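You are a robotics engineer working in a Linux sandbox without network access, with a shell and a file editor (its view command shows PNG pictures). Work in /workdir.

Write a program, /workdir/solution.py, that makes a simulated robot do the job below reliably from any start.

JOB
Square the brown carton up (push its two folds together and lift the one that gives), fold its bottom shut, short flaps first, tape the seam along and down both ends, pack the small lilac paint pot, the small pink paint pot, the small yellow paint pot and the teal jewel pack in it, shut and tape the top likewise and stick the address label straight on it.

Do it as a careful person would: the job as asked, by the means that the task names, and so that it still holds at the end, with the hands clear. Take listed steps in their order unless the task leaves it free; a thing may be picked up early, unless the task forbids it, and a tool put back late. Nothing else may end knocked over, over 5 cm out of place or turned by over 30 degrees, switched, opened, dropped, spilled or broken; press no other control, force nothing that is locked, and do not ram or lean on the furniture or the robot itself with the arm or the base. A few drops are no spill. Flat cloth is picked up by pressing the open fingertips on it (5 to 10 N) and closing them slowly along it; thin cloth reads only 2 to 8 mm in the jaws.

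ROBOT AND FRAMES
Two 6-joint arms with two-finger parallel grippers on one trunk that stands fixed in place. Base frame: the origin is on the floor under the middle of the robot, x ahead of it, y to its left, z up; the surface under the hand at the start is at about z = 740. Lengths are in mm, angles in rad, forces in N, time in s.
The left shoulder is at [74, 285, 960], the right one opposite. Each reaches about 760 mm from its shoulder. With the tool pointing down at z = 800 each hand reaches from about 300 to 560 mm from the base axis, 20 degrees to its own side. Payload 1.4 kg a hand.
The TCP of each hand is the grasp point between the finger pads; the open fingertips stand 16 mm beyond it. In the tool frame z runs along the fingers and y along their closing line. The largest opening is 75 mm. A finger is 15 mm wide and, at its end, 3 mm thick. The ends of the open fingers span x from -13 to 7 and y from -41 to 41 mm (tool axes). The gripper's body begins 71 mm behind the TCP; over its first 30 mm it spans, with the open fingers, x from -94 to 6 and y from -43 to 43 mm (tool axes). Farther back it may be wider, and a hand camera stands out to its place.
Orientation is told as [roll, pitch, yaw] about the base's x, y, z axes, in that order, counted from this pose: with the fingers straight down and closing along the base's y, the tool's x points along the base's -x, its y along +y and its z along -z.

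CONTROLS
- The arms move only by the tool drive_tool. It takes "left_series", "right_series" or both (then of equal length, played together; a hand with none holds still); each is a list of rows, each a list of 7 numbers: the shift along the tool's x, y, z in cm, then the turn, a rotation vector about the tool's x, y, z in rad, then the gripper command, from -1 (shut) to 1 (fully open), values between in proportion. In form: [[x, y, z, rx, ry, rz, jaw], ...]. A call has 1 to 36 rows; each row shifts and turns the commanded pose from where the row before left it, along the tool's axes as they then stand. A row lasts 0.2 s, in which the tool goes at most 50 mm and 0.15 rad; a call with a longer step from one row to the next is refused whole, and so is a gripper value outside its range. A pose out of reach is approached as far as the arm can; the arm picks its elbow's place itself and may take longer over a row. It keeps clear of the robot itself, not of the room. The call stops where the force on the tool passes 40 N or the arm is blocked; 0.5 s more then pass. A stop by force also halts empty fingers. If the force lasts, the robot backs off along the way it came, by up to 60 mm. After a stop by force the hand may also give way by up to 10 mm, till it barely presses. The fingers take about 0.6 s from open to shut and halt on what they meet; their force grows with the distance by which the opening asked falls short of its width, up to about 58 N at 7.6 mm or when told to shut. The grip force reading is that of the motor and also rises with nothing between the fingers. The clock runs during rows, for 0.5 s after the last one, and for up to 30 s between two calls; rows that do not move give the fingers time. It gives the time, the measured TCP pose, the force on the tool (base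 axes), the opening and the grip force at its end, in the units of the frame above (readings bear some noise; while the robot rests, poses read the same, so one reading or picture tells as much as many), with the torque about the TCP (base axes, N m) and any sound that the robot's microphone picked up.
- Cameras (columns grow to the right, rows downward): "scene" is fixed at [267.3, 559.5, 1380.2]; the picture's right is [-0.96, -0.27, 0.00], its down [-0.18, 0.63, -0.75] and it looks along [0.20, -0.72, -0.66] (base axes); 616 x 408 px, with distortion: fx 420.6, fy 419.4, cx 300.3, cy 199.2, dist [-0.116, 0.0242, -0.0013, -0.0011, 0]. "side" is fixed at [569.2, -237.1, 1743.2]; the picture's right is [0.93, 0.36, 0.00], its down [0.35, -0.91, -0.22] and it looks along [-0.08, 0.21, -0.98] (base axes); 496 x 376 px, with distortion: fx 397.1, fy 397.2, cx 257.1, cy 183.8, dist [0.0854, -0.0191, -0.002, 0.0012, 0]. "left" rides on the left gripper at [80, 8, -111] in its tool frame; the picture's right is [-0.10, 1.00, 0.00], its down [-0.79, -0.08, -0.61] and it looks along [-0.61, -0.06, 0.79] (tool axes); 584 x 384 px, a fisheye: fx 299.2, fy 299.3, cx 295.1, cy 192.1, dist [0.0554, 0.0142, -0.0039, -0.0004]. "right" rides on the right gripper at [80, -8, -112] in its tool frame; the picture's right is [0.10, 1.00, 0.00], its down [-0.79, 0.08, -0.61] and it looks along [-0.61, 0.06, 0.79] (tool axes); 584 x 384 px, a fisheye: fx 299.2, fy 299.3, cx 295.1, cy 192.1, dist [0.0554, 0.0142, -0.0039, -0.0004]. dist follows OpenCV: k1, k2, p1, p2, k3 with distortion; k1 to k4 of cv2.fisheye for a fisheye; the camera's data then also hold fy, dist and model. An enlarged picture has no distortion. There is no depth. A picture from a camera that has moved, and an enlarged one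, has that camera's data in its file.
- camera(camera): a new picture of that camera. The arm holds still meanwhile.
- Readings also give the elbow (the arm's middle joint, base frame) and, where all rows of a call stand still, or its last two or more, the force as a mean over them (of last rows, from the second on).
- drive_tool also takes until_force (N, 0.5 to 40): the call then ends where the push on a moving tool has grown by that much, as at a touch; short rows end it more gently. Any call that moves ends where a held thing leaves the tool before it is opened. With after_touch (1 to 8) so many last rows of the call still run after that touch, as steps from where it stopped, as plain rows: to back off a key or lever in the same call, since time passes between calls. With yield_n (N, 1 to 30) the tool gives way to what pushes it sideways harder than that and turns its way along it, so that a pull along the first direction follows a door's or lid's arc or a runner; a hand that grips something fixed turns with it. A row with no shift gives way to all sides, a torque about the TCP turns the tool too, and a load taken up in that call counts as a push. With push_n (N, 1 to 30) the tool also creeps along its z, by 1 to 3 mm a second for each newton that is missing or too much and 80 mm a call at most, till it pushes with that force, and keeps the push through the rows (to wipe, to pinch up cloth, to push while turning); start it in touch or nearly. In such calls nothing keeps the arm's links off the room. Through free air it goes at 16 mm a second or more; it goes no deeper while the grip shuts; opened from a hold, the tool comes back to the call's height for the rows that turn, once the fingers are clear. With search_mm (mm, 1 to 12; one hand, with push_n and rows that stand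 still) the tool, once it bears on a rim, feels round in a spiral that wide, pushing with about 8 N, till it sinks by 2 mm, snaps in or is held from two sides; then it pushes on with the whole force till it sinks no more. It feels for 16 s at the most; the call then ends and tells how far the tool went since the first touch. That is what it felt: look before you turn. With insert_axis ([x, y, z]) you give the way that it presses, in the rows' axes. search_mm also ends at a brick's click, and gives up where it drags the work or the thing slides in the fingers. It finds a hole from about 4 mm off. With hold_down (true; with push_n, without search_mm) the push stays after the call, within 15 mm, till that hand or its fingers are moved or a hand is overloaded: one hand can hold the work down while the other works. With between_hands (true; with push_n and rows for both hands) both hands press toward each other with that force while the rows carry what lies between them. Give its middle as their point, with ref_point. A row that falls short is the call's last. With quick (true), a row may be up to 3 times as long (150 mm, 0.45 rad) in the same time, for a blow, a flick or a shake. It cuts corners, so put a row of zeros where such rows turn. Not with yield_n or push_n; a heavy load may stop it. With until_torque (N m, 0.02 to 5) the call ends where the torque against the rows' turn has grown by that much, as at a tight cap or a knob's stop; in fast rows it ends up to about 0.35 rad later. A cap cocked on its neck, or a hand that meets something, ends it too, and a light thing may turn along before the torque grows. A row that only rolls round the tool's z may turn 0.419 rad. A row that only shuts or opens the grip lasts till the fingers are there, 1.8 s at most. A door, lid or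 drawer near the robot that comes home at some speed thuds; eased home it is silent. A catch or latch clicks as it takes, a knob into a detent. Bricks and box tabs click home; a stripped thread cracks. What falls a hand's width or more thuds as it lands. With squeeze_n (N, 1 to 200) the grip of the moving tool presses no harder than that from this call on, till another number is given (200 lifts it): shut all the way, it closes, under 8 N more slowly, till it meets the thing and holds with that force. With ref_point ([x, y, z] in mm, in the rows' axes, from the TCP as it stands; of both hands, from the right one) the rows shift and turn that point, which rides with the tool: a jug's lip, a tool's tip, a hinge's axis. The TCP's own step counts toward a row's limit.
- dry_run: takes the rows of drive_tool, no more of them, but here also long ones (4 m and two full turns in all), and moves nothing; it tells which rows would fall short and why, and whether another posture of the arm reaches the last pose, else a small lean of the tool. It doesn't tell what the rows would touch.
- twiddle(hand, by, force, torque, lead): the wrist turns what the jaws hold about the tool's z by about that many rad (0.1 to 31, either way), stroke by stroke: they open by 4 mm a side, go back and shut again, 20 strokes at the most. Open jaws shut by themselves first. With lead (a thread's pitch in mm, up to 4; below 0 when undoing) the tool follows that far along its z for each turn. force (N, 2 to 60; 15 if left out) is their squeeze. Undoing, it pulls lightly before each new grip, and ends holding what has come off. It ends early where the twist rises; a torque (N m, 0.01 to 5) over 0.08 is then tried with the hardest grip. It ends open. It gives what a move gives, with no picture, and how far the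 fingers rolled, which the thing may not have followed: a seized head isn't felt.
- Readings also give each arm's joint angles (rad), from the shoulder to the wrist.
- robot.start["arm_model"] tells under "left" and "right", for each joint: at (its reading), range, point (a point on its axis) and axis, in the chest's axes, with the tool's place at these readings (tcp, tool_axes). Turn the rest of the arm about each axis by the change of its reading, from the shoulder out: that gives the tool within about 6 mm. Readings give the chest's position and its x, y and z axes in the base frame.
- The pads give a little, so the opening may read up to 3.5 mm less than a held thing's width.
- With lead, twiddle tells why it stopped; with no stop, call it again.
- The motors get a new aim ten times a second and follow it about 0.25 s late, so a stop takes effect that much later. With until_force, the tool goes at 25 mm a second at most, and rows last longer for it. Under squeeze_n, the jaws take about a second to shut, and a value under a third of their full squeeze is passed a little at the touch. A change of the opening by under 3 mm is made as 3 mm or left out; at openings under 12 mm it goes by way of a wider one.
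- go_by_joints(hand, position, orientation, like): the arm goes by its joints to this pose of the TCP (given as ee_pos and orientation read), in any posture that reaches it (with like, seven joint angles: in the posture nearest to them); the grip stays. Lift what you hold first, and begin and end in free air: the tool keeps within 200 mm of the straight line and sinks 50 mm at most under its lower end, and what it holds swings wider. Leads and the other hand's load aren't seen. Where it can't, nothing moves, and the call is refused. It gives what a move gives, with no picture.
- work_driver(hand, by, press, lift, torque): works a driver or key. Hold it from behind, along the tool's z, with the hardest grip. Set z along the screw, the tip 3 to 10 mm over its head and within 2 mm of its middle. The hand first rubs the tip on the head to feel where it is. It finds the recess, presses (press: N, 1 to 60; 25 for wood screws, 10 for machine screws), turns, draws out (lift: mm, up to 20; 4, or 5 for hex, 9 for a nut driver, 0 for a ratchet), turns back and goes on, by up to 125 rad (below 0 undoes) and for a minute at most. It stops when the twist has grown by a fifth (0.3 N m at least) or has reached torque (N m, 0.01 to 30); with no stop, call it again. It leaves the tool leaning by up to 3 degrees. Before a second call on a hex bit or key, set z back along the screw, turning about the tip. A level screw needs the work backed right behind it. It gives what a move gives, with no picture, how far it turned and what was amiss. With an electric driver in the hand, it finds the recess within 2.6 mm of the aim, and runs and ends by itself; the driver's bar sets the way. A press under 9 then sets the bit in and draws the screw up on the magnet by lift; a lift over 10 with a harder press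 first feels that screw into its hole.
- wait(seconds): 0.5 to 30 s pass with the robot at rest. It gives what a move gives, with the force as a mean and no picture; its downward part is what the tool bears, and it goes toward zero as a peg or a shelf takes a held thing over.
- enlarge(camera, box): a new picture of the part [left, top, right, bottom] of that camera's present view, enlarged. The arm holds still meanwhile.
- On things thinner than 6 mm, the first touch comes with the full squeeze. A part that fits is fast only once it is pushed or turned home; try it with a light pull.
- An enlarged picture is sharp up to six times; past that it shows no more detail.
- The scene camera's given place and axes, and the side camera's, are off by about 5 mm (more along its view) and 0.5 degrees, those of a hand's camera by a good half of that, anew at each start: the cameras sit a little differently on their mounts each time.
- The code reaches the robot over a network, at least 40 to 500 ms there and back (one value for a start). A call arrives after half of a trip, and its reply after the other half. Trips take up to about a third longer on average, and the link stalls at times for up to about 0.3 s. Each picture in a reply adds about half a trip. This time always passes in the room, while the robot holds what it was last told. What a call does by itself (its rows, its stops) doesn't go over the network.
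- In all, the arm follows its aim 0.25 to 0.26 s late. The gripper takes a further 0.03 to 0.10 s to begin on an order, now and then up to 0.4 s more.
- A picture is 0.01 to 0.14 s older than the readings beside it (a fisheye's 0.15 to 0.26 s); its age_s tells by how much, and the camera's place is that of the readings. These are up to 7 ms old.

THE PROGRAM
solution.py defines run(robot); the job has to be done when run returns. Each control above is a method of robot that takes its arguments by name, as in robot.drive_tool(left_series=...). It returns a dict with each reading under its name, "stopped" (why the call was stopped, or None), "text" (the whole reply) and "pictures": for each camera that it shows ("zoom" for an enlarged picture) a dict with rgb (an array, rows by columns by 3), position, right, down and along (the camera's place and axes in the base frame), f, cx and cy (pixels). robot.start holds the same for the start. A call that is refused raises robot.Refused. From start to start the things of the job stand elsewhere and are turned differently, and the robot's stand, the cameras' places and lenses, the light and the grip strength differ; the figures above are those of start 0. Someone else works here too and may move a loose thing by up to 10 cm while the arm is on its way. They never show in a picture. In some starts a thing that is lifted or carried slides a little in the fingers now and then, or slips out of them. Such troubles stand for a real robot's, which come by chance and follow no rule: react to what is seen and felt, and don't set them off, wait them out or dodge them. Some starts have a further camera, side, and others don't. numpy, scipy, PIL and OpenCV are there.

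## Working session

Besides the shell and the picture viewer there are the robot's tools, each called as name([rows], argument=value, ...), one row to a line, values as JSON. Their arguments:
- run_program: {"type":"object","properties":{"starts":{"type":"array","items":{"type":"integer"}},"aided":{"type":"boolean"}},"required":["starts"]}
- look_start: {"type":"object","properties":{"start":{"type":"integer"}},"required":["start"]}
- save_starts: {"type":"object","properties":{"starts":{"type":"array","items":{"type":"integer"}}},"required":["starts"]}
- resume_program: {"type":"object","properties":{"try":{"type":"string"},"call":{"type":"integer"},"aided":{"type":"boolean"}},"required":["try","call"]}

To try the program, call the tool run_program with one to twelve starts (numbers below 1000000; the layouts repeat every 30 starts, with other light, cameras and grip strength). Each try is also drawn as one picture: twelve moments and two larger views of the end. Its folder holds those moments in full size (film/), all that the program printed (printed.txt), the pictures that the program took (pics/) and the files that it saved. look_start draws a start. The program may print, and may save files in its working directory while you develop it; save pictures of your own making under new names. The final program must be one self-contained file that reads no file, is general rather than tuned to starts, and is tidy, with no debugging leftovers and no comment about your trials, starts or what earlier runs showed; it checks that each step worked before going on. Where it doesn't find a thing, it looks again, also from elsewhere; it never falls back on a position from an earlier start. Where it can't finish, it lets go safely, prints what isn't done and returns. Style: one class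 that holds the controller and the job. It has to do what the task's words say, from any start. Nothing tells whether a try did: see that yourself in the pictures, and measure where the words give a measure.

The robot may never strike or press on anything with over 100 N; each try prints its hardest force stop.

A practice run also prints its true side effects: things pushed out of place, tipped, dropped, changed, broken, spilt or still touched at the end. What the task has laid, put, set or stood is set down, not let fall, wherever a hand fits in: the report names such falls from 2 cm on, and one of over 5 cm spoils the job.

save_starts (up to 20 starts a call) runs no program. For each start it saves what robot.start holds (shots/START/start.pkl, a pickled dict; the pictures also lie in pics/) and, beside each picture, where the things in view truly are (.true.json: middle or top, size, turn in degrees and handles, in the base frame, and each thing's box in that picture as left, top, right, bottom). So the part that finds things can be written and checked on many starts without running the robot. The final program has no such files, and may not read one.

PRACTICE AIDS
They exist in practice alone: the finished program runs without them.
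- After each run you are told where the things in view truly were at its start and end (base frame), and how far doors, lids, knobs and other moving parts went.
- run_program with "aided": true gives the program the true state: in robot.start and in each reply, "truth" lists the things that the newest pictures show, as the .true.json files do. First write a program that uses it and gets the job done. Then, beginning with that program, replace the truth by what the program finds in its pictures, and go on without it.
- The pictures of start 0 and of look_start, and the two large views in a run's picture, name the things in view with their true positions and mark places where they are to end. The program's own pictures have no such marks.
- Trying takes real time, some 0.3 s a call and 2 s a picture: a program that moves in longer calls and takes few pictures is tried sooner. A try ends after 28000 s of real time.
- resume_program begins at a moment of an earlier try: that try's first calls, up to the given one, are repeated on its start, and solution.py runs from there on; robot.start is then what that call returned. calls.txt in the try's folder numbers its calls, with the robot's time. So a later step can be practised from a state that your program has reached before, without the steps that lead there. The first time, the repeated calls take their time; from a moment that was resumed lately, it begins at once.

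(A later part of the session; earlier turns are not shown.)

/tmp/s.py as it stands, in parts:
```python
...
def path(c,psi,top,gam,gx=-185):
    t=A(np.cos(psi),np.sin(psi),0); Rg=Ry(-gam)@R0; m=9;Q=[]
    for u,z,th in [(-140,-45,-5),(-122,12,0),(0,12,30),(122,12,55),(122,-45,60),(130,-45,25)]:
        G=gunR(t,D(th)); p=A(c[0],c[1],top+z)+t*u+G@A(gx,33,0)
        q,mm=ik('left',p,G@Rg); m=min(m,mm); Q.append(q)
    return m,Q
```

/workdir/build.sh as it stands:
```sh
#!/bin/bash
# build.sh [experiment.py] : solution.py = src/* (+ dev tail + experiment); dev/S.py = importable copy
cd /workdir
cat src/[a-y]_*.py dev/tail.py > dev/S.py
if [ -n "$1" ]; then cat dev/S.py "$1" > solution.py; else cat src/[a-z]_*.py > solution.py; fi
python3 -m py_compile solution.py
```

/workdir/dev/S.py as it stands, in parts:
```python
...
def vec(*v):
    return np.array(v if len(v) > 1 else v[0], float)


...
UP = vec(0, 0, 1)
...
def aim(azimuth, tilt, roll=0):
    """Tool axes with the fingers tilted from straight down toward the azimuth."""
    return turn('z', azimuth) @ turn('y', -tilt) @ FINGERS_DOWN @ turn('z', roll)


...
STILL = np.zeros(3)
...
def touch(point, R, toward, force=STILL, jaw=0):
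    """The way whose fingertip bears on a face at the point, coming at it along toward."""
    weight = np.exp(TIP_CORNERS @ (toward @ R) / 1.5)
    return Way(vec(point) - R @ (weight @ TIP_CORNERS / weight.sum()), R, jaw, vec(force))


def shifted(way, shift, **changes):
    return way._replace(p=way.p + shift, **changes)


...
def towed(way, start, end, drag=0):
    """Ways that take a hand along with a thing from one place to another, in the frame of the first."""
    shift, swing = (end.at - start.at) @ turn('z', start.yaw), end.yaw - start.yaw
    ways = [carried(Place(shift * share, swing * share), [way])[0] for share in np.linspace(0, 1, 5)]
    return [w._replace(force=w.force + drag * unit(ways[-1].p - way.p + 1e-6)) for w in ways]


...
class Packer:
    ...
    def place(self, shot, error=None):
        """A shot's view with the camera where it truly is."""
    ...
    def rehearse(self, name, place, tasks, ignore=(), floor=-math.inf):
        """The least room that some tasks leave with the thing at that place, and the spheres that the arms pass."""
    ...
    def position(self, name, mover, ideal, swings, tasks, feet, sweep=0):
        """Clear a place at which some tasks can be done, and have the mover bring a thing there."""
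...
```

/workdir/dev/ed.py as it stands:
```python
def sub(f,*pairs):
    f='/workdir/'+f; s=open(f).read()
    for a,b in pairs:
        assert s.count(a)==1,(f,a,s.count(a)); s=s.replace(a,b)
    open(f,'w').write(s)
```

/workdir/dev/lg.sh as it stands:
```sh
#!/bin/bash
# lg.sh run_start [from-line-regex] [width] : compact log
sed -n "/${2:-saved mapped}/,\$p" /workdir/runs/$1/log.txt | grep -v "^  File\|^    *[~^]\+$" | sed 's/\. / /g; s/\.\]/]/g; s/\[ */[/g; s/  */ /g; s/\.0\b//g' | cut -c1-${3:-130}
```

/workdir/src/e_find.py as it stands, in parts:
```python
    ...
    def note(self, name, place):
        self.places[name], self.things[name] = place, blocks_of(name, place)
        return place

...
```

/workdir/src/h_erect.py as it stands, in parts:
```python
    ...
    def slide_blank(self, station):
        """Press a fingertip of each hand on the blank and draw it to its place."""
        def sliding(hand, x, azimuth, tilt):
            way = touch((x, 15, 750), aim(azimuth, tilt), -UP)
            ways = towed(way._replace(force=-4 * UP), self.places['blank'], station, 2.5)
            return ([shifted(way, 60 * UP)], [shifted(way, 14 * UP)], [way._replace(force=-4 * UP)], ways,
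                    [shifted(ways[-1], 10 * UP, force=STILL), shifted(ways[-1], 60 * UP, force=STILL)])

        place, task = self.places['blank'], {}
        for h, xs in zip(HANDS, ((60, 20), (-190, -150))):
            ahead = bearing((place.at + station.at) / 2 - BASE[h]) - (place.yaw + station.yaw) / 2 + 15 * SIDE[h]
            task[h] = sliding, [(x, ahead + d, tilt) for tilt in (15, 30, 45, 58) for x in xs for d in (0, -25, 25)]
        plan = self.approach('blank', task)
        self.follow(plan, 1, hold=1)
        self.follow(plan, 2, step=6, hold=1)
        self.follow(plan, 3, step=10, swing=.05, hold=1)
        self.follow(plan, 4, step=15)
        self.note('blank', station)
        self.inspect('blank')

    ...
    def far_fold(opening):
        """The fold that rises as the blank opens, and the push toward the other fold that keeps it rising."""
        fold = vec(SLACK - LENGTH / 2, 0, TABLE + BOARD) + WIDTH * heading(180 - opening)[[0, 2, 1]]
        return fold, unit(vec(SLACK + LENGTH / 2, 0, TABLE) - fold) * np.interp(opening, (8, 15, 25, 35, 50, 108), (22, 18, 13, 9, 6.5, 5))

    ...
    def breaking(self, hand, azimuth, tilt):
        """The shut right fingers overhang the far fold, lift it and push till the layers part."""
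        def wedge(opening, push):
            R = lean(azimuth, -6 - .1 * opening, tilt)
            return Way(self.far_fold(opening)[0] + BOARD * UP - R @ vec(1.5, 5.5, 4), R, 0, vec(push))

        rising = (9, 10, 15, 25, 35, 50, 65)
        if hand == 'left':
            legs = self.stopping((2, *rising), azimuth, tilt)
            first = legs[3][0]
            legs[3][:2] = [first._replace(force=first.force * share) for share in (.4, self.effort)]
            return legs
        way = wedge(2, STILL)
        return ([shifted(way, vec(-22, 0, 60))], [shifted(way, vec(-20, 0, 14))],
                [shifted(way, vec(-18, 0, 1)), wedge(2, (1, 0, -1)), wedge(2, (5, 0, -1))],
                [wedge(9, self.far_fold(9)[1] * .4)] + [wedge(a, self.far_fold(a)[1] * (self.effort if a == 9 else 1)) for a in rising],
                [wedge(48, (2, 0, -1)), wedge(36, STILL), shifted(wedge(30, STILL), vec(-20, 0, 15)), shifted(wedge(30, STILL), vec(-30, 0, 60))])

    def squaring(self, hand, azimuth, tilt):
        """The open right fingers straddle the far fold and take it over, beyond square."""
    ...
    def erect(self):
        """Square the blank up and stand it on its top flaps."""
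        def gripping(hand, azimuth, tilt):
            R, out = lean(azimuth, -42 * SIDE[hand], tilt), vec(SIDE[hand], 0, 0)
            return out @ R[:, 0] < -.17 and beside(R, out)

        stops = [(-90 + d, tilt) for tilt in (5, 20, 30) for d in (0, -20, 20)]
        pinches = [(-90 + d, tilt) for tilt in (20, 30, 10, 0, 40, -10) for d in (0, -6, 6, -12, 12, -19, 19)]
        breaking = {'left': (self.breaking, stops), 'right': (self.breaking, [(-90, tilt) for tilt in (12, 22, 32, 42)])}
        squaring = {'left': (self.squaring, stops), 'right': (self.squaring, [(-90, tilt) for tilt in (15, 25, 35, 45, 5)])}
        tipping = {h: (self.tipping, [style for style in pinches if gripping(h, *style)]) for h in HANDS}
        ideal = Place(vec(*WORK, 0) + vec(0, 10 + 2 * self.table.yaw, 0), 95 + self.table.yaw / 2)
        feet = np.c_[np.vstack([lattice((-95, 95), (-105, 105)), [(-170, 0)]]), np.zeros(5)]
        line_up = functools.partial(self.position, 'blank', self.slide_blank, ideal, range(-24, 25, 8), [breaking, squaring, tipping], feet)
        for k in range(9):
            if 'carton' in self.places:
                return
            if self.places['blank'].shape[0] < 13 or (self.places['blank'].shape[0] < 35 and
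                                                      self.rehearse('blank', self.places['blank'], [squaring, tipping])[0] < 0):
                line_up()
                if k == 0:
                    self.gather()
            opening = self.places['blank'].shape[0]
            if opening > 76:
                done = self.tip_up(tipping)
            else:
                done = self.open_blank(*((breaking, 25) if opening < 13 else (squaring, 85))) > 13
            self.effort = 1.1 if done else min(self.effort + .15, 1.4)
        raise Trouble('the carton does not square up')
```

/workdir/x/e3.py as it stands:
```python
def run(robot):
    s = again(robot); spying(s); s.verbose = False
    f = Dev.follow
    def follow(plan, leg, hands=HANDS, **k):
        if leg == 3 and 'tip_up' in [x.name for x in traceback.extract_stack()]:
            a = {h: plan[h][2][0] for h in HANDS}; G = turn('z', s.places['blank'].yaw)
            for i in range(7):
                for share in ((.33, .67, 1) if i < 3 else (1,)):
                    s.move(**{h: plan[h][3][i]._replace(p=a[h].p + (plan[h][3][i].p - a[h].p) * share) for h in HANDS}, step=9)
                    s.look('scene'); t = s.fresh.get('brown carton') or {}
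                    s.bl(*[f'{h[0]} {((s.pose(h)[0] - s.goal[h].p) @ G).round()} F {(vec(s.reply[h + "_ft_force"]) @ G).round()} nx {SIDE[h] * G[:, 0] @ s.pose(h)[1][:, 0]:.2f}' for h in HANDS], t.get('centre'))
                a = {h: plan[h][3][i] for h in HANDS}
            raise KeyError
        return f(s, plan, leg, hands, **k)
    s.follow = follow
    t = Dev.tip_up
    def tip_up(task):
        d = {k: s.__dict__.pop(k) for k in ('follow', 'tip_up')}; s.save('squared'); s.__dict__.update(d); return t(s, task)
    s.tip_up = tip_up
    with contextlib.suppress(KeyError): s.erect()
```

```bash
cd /workdir; sed -n '/def track/,/def tell_apart/p' src/e_find.py; python3 - <<'EOF'
import sys; sys.path.insert(0,'dev')
from ed import sub
sub('src/h_erect.py',
('''        """Press a fingertip of each hand on the blank and draw it to its place."""
        def sliding(hand, x, azimuth, tilt):
            way = touch((x, 15, 750), aim(azimuth, tilt), -UP)
            ways = towed(way._replace(force=-4 * UP), self.places['blank'], station, 2.5)
            return ([shifted(way, 60 * UP)], [shifted(way, 14 * UP)], [way._replace(force=-4 * UP)], ways,
                    [shifted(ways[-1], 10 * UP, force=STILL), shifted(ways[-1], 60 * UP, force=STILL)])
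''','''        """Press a fingertip of each hand on the blank, the right one folding it flat if need be, and draw it to its place."""
        def sliding(hand, x, azimuth, tilt):
            way = touch((x, 15, 750), aim(azimuth, tilt), -UP)
            ways = towed(way._replace(force=-4 * UP), self.places['blank'], station, 2.5)
            rises = [self.far_fold(a)[0] - self.far_fold(2)[0] for a in np.arange(self.places['blank'].shape[0], 12, -12)]
            down = [shifted(way, rise, force=-4 * UP) if hand == 'right' else shifted(way, (rise[2] + 20) * UP) for rise in rises]
            top = (down + [way])[0]._replace(force=STILL)
            return ([shifted(top, 60 * UP)], [shifted(top, 14 * UP)], down + [way._replace(force=-4 * UP)], ways,
                    [shifted(ways[-1], 10 * UP, force=STILL), shifted(ways[-1], 60 * UP, force=STILL)])
'''),
("        self.note('blank', station)\n","        self.note('blank', station._replace(shape=(2,)))\n"),
("""            legs[3][:2] = [first._replace(force=first.force * share) for share in (.4, self.effort)]
""","""            legs[3][:2] = [first._replace(force=first.force * share) for share in (.4, self.effort)]
            legs[4][:0] = [legs[3][-1]._replace(force=legs[3][-1].force * share) for share in (.7, .5)]
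"""),
("""        stops = [(-90 + d, tilt) for tilt in (5, 20, 30) for d in (0, -20, 20)]
""","""        def crept(hand, *style):
            return [[shifted(way, vec(12 * (hand == 'left'), 0, 0)) for way in leg] for leg in self.squaring(hand, *style)]

        stops = [(-90 + d, tilt) for tilt in (5, 20, 30) for d in (0, -20, 20)]
"""),
("""        line_up = functools.partial(self.position, 'blank', self.slide_blank, ideal, range(-24, 25, 8), [breaking, squaring, tipping], feet)
        for k in range(9):
            if 'carton' in self.places:
                return
            if self.places['blank'].shape[0] < 13 or (self.places['blank'].shape[0] < 35 and
                                                      self.rehearse('blank', self.places['blank'], [squaring, tipping])[0] < 0):
                line_up()
""","""        tasks = [breaking, {h: (crept, styles) for h, (_, styles) in squaring.items()}, tipping]
        for k in range(9):
            if 'carton' in self.places:
                return
            opening = self.places['blank'].shape[0]
            left = [squaring, tipping][opening > 76:]
            if opening < 13 or self.rehearse('blank', self.places['blank'], left)[0] < max(-4 * k, -14):
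                self.position('blank', self.slide_blank, ideal, range(-24, 25, 8), tasks, feet)
"""))
EOF
sed -i 's/left = \[squaring, tipping\]\[opening > 76:\]/to_do = [tipping] if opening > 76 else [squaring, tipping]/; s/self.places\[.blank.\], left)\[0\] < max/self.places['"'blank'"'], to_do)[0] < max/' src/h_erect.py; grep -n "functools" src/*.py; ./build.sh x/e3.py; cd v; OMP_NUM_THREADS=1 python3 ../dev/ideal.py 2 10 | cut -c1-200
```

```text
    def track(self, views, name):
        """A thing's place in some views: where it was last, or else near there. None if it is not made out."""
        def best(starts, spread):
            return max((fit(views, kind.model, start, spread) for start in starts), key=lambda place: place.match)

        kind, last = KINDS[name], self.places[name]
        found = [best([last], (6, *kind.spread))]
        if name == 'blank' and found[0].match < .75:
            found.append(best([last._replace(shape=(opening,)) for opening in (2, 12, 25, 40, 55, 70, 85)], (14, 6, 6)))
        if max(place.match for place in found) < (.62 if name == 'carton' else .72):
            near = norm(MAP - last.at) < 280
            if name in ('blank', 'carton'):
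                lump = [('brown', TABLE + 12 + (self.middle(name)[2] - TABLE) * .8, np.vstack([ring(35), ring(75)]))]
                peak = (next(scout(views, lump, [0], (self.inset(MAP) > 0) & near)).at - self.middle(name))[:2]
                for shape in [last.shape] + [place.shape for place in found[1:] if abs(place.shape[0] - last.shape[0]) > 10]:
                    starts = [nudged(last._replace(shape=shape), np.r_[xy, yaw, np.zeros(len(shape))])
                              for yaw in (0, -20, 20, -40, 40) for xy in np.vstack([(0, 0), peak, peak + ring(45, count=6)])]
                    found.append(best([best(starts, np.r_[30, 15, np.minimum(kind.spread[1:], 2)])], (6, *kind.spread)))
            if name != 'carton':
                found += filter(None, [self.search(views, name, near)])
        place = max(found, key=lambda place: place.match)
        if norm(place.at - last.at) > 6:
            place = best([place], (6, *kind.spread))
        return place if place.match > kind.least and place.doubt[:2].max() < 2.2 else None

    def locate(self, name, hands=HANDS):
        """Measure a thing's place anew; where that fails, some hands go to look from elsewhere."""
        for aside in (0, 35, -35, None):
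            place = self.track(self.pictures_of(self.middle(name)), name)
            if place:
                return self.note(name, place)
            if aside is not None:
                for h in hands:
                    self.watch(h, self.middle(name), 400, aside)
        raise Trouble(f'the {name} is not to be seen')

    def inspect(self, name, hands=HANDS):
        """Step back and measure a thing's place."""
        for h in hands:
            self.watch(h, self.middle(name), 400)
        return self.locate(name, hands)

    def tell_apart(self, states):
src/a_math.py:8:import functools
== 2: sim 1160 cpu 53: erect(350 -68 79°)5 cpu19;  !set_down[2] r:label-10;  !grip r:label-10;  !set_down[3] r:label-8; reloc jewel(218 -329>320 -520); reloc yellow(332 -301>560 -320); erect(350 -68 7
== 10: sim 1094 cpu 32: erect(450 30 111°)7 cpu10; erect(450 30 111°)7 stay; horts(400 2 90°)14; longs(425 27 28°)14; 0.8; h_gun(433 414 70°)14; pack(405 -58 35°)14; pack(405 -58 52°)14; 0.4; 0.9; hor
```

resume_program(try="093_start2", call=30, aided=true)

```text
start 2: the program ran to its end; ended at 340 s after 154 calls; force stops 0; side effects: class carton right is still touched; class carton left is still touched; picture: runs/095_start2/film.png
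truly, at the start (base frame, mm): brown carton middle [393.0, 5.0, 742.0], turned -90.0 degrees; small lilac paint pot middle [235.0, -481.0, 759.0], turned 37.0 degrees; brown carton inside top [348.0, 5.0, 818.0], turned -90.0 degrees; small pink paint pot middle [315.0, -388.0, 759.0], turned 103.0 degrees; small yellow paint pot middle [335.0, -298.0, 759.0], turned -67.0 degrees; teal jewel pack middle [221.0, -327.0, 753.0], turned -42.0 degrees; address label middle [416.0, -423.0, 815.0], turned -96.0 degrees; brown carton front bottom flap middle [304.0, 5.0, 742.0], turned to 0.0 degrees (shut 90.0, open 0.0); brown carton left bottom flap middle [308.0, 40.0, 748.0], turned to 0.0 degrees (shut 90.0, open 0.0); label feeder middle [442.0, -426.0, 777.0], turned -96.0 degrees; brown carton back bottom flap middle [304.0, -145.0, 751.0], turned to 0.0 degrees (shut 90.0, open 0.0); brown carton left wall middle [393.0, 40.0, 748.0], turned to 2.0 degrees (shut 90.0, open 0.0); brown carton right bottom flap middle [308.0, -180.0, 744.0], turned to -0.0 degrees (shut 90.0, open 0.0); brown carton back wall middle [393.0, -145.0, 751.0], turned to 178.0 degrees (shut 90.0, open 0.0); brown carton right wall middle [393.0, -180.0, 744.0], turned to 2.0 degrees (shut 90.0, open 0.0); brown carton left top flap middle [478.0, 40.0, 748.0], turned to 0.0 degrees (shut 90.0, open 0.0)
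truly, at the end (base frame, mm): brown carton middle [385.0, -70.0, 866.0], turned -109.0 degrees; small lilac paint pot middle [235.0, -481.0, 759.0], turned 37.0 degrees; brown carton inside top [457.0, -96.0, 911.0], turned -109.0 degrees; small pink paint pot middle [315.0, -388.0, 759.0], turned 103.0 degrees; small yellow paint pot middle [304.0, -513.0, 759.0], turned -108.0 degrees; teal jewel pack middle [541.0, -313.0, 753.0], turned 28.0 degrees; address label middle [416.0, -423.0, 815.0], turned -96.0 degrees; brown carton right bottom flap middle [423.0, -191.0, 951.0], turned to -0.0 degrees (shut 90.0, open 0.0); brown carton left bottom flap middle [497.0, 21.0, 951.0], turned to -0.0 degrees (shut 90.0, open 0.0); brown carton right wall middle [423.0, -191.0, 866.0], turned to 98.4 degrees (shut 90.0, open 0.0); brown carton left wall middle [497.0, 21.0, 866.0], turned to 98.4 degrees (shut 90.0, open 0.0); brown carton front bottom flap middle [385.0, -70.0, 955.0], turned to 0.2 degrees (shut 90.0, open 0.0); brown carton right top flap middle [423.0, -191.0, 782.0], turned to 0.0 degrees (shut 90.0, open 0.0); brown carton left top flap middle [497.0, 20.0, 782.0], turned to 1.3 degrees (shut 90.0, open 0.0); brown carton back bottom flap middle [535.0, -100.0, 955.0], turned to 0.0 degrees (shut 90.0, open 0.0); brown carton back wall middle [535.0, -100.0, 866.0], turned to 81.6 degrees (shut 90.0, open 0.0)
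truly, parts that move: brown carton front bottom flap turns from 90 (shut) to 0 (open) degrees: 0 at the start, 0 to 0.2 on the way, 0.2 at the end; brown carton left bottom flap turns from 90 (shut) to 0 (open) degrees: 0 at the start, 0 to 0 on the way, -0 at the end; brown carton back bottom flap turns from 90 (shut) to 0 (open) degrees: 0 at the start, 0 to 0 on the way, 0 at the end; brown carton left wall turns from 90 (shut) to 0 (open) degrees: 2 at the start, 2 to 135 on the way, 98.4 at the end; brown carton right bottom flap turns from 90 (shut) to 0 (open) degrees: -0 at the start, -0 to -0 on the way, -0 at the end; brown carton back wall turns from 90 (shut) to 0 (open) degrees: 178 at the start, 45 to 178 on the way, 81.6 at the end; brown carton right wall turns from 90 (shut) to 0 (open) degrees: 2 at the start, 2 to 135 on the way, 98.4 at the end; brown carton left top flap turns from 90 (shut) to 0 (open) degrees: 0 at the start, 0 to 9.2 on the way, 1.3 at the end
```

```bash
cd /workdir; dev/lg.sh 095_start2 'resumed' 175 | sed '/saved squared/,$d' | grep -E "station|saw blank|> open|> slide"; dev/lg.sh 095_start2 'saved squared' 175
```

```text
#30 t48 > choose_station blank (400 30 95°) 0 70
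 station (350 -70 79°) 
#77 t132 > slide_blank (350 -70 79°)
#83 saw blank (389 2 89°) [2] m0.81 err [-4.1 -3.2] -0.7°
#93 saw blank (359 -73 77°) [1] m0.75 err [-7.8 -5.6] 0.4°
#93 t157 > choose_station blank (400 30 95°) 0 100
 station (359 -73 77°) stay
#93 t157 > open_blank 25
#99 saw blank (361 -71 77°) [2] m0.77 err [-6.4 -4.3] 0.2°
#116 saw blank (363 -67 77°) [22] m0.81 err [-6 -4.4] 0.5°
#116 t197 > open_blank 85
#122 saw blank (363 -69 76°) [22] m0.75 err [-5.7 -5.6] -0.2°
#146 saw blank (366 -69 73°) [92] m0.80 err [-2.9 -3.3] -1°
== saved squared at call 146 t 305.2
#146 t305 > tip_up
#152 saw blank (367 -70 73°) [93] m0.75 err [-2.5 -3.8] -0.6°
#152 T: ([326, -54, 818], -106) 0
#153 leg 1 l err [-3 4 0] F [1 1 1] w0 r err [-7 0 2] F [1 -1 2] w0 
#154 T: ([326, -54, 818], -106) 0
#157 leg 2 l err [-4 3 -2] F [5 8 2] w0 r err [0 -3 1] F [-2 -10 2] w0 
#158 T: bw=85 lw=94 rw=94 ([326, -54, 818], -106) 0
#160 l [3 7 -9] F [7 -2 -3] nx -0.20 r [-1 -4 0] F [-6 -0 -3] nx -0.21 [369, -64, 748] T: bw=85 lw=94 rw=94 ([328, -51, 825], -105) 2
#162 l [3 7 -9] F [6 1 -2] nx -0.21 r [-1 -5 1] F [-6 0 -4] nx -0.21 [367, -64, 756] T: bw=85 lw=94 rw=94 ([332, -52, 837], -105) 6
#164 l [3 3 -6] F [5 1 -3] nx -0.21 r [-2 -3 -0] F [-6 1 -3] nx -0.21 [366, -64, 765] T: bw=85 lw=94 rw=94 ([337, -55, 849], -106) 10
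#166 l [3 1 -7] F [6 1 -2] nx -0.21 r [-1 -3 -0] F [-6 0 -2] nx -0.21 [364, -64, 776] T: bw=85 lw=94 rw=94 None 15
#168 l [3 -0 -6] F [5 1 -3] nx -0.21 r [-1 -2 -1] F [-5 -0 -4] nx -0.21 [361, -63, 786] T: bw=85 lw=94 rw=94 None 20
#170 l [3 0 -7] F [6 1 -2] nx -0.21 r [-1 -2 1] F [-5 0 -3] nx -0.21 [357, -63, 798] T: bw=85 lw=94 rw=94 ([351, -58, 887], -107) 25
#172 l [3 0 -7] F [5 1 -2] nx -0.21 r [-1 -1 -1] F [-6 1 -3] nx -0.21 [354, -62, 808] T: bw=85 lw=94 rw=94 ([355, -60, 897], -108) 31
#174 l [3 -1 -6] F [5 0 -2] nx -0.21 r [-1 -1 -1] F [-6 0 -3] nx -0.21 [350, -61, 820] T: bw=85 lw=94 rw=94 ([361, -62, 908], -108) 37
#176 l [3 -1 -7] F [6 0 -3] nx -0.21 r [-1 -1 0] F [-5 1 -3] nx -0.21 [345, -59, 832] T: bw=85 lw=94 rw=94 ([365, -64, 918], -108) 44
#178 l [3 -1 -7] F [5 0 -3] nx -0.21 r [-1 -1 -1] F [-6 1 -4] nx -0.21 [335, -56, 850] T: bw=85 lw=94 rw=94 ([374, -67, 929], -108) 57
#180 l [3 -2 2] F [3 5 0] nx -0.21 r [-1 2 0] F [-5 5 1] nx -0.21 [346, -58, 859] T: bw=84 lw=95 rw=95 ([401, -77, 927], -109) 71
#182 l [2 -4 4] F [5 6 0] nx -0.21 r [-2 -0 2] F [-5 5 0] nx -0.22 [365, -65, 865] T: bw=82 lw=97 rw=97 ([430, -88, 921], -109) 80
#184 l [2 -5 4] F [4 7 1] nx -0.21 r [-1 -2 3] F [-5 4 1] nx -0.22 [385, -70, 866] T: bw=81 lw=98 rw=98 ([457, -96, 911], -109) 90
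```

```bash
cd /workdir; wc -l src/*.py; cat build.sh; ls runs | tail -15; cat x/e2.py
```

```text
   274 src/a_math.py
    76 src/b_const.py
   300 src/b_see.py
   284 src/c_motion.py
   190 src/d_calib.py
   143 src/e_find.py
   118 src/f_plan.py
   175 src/g_goods.py
   156 src/h_erect.py
   133 src/i_fold.py
   302 src/j_tape.py
   112 src/k_pack.py
    72 src/l_label.py
    53 src/m_job.py
     4 src/z_run.py
  2392 total
#!/bin/bash
# build.sh [experiment.py] : solution.py = src/* (+ dev tail + experiment); dev/S.py = importable copy
cd /workdir
cat src/[a-y]_*.py dev/tail.py > dev/S.py
if [ -n "$1" ]; then cat dev/S.py "$1" > solution.py; else cat src/[a-z]_*.py > solution.py; fi
python3 -m py_compile solution.py
088_start24
089_start24
090_start24
091_start5
092_start5
093_start0
093_start1
093_start17
093_start2
093_start21
093_start26
093_start4
093_start7
094_start2
095_start2
def walls_seen(s):
    c = s.places['carton']; G = turn('z', c.yaw); z = c.shape[0] - 25
    for sgn in (-1, 1):
        P = c.at + G @ vec(sgn * 114, 0, z); best = []
        for hand in HANDS:
            for az in range(-120, 121, 15):
                for tilt in (20, 40, 60):
                    for off in (-40, -20, 0, 20, 40):
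                        R = aim(az, tilt); o, A = s.mount[hand]; d = R @ A @ unit(vec(math.tan(deg(off)), -.25, 1)); w = Way(P - 250 * d - R @ o, R, OPEN)
                        sc = -sgn * d @ G[:, 0]
                        if sc > .25 and s.solve(hand, w)[1] > .1: best.append((sc, hand, w))
        for sc, hand, w in sorted(best, key=lambda b: -b[0]):
            if s.ease(hand, [w]) > 14:
                s.travel(hold=5, **{hand: w}); s.look(hand); log('wall', sgn, hand, '%.2f' % sc, s.n); s.stand_by(hand); break
def run(robot):
    s = Dev(robot); spying(s); s.verbose = False; carry_on(s)
    for n in s.fixed: s.look(n)
    if len(s.done) == 8:
        with contextlib.suppress(Exception): walls_seen(s)
```

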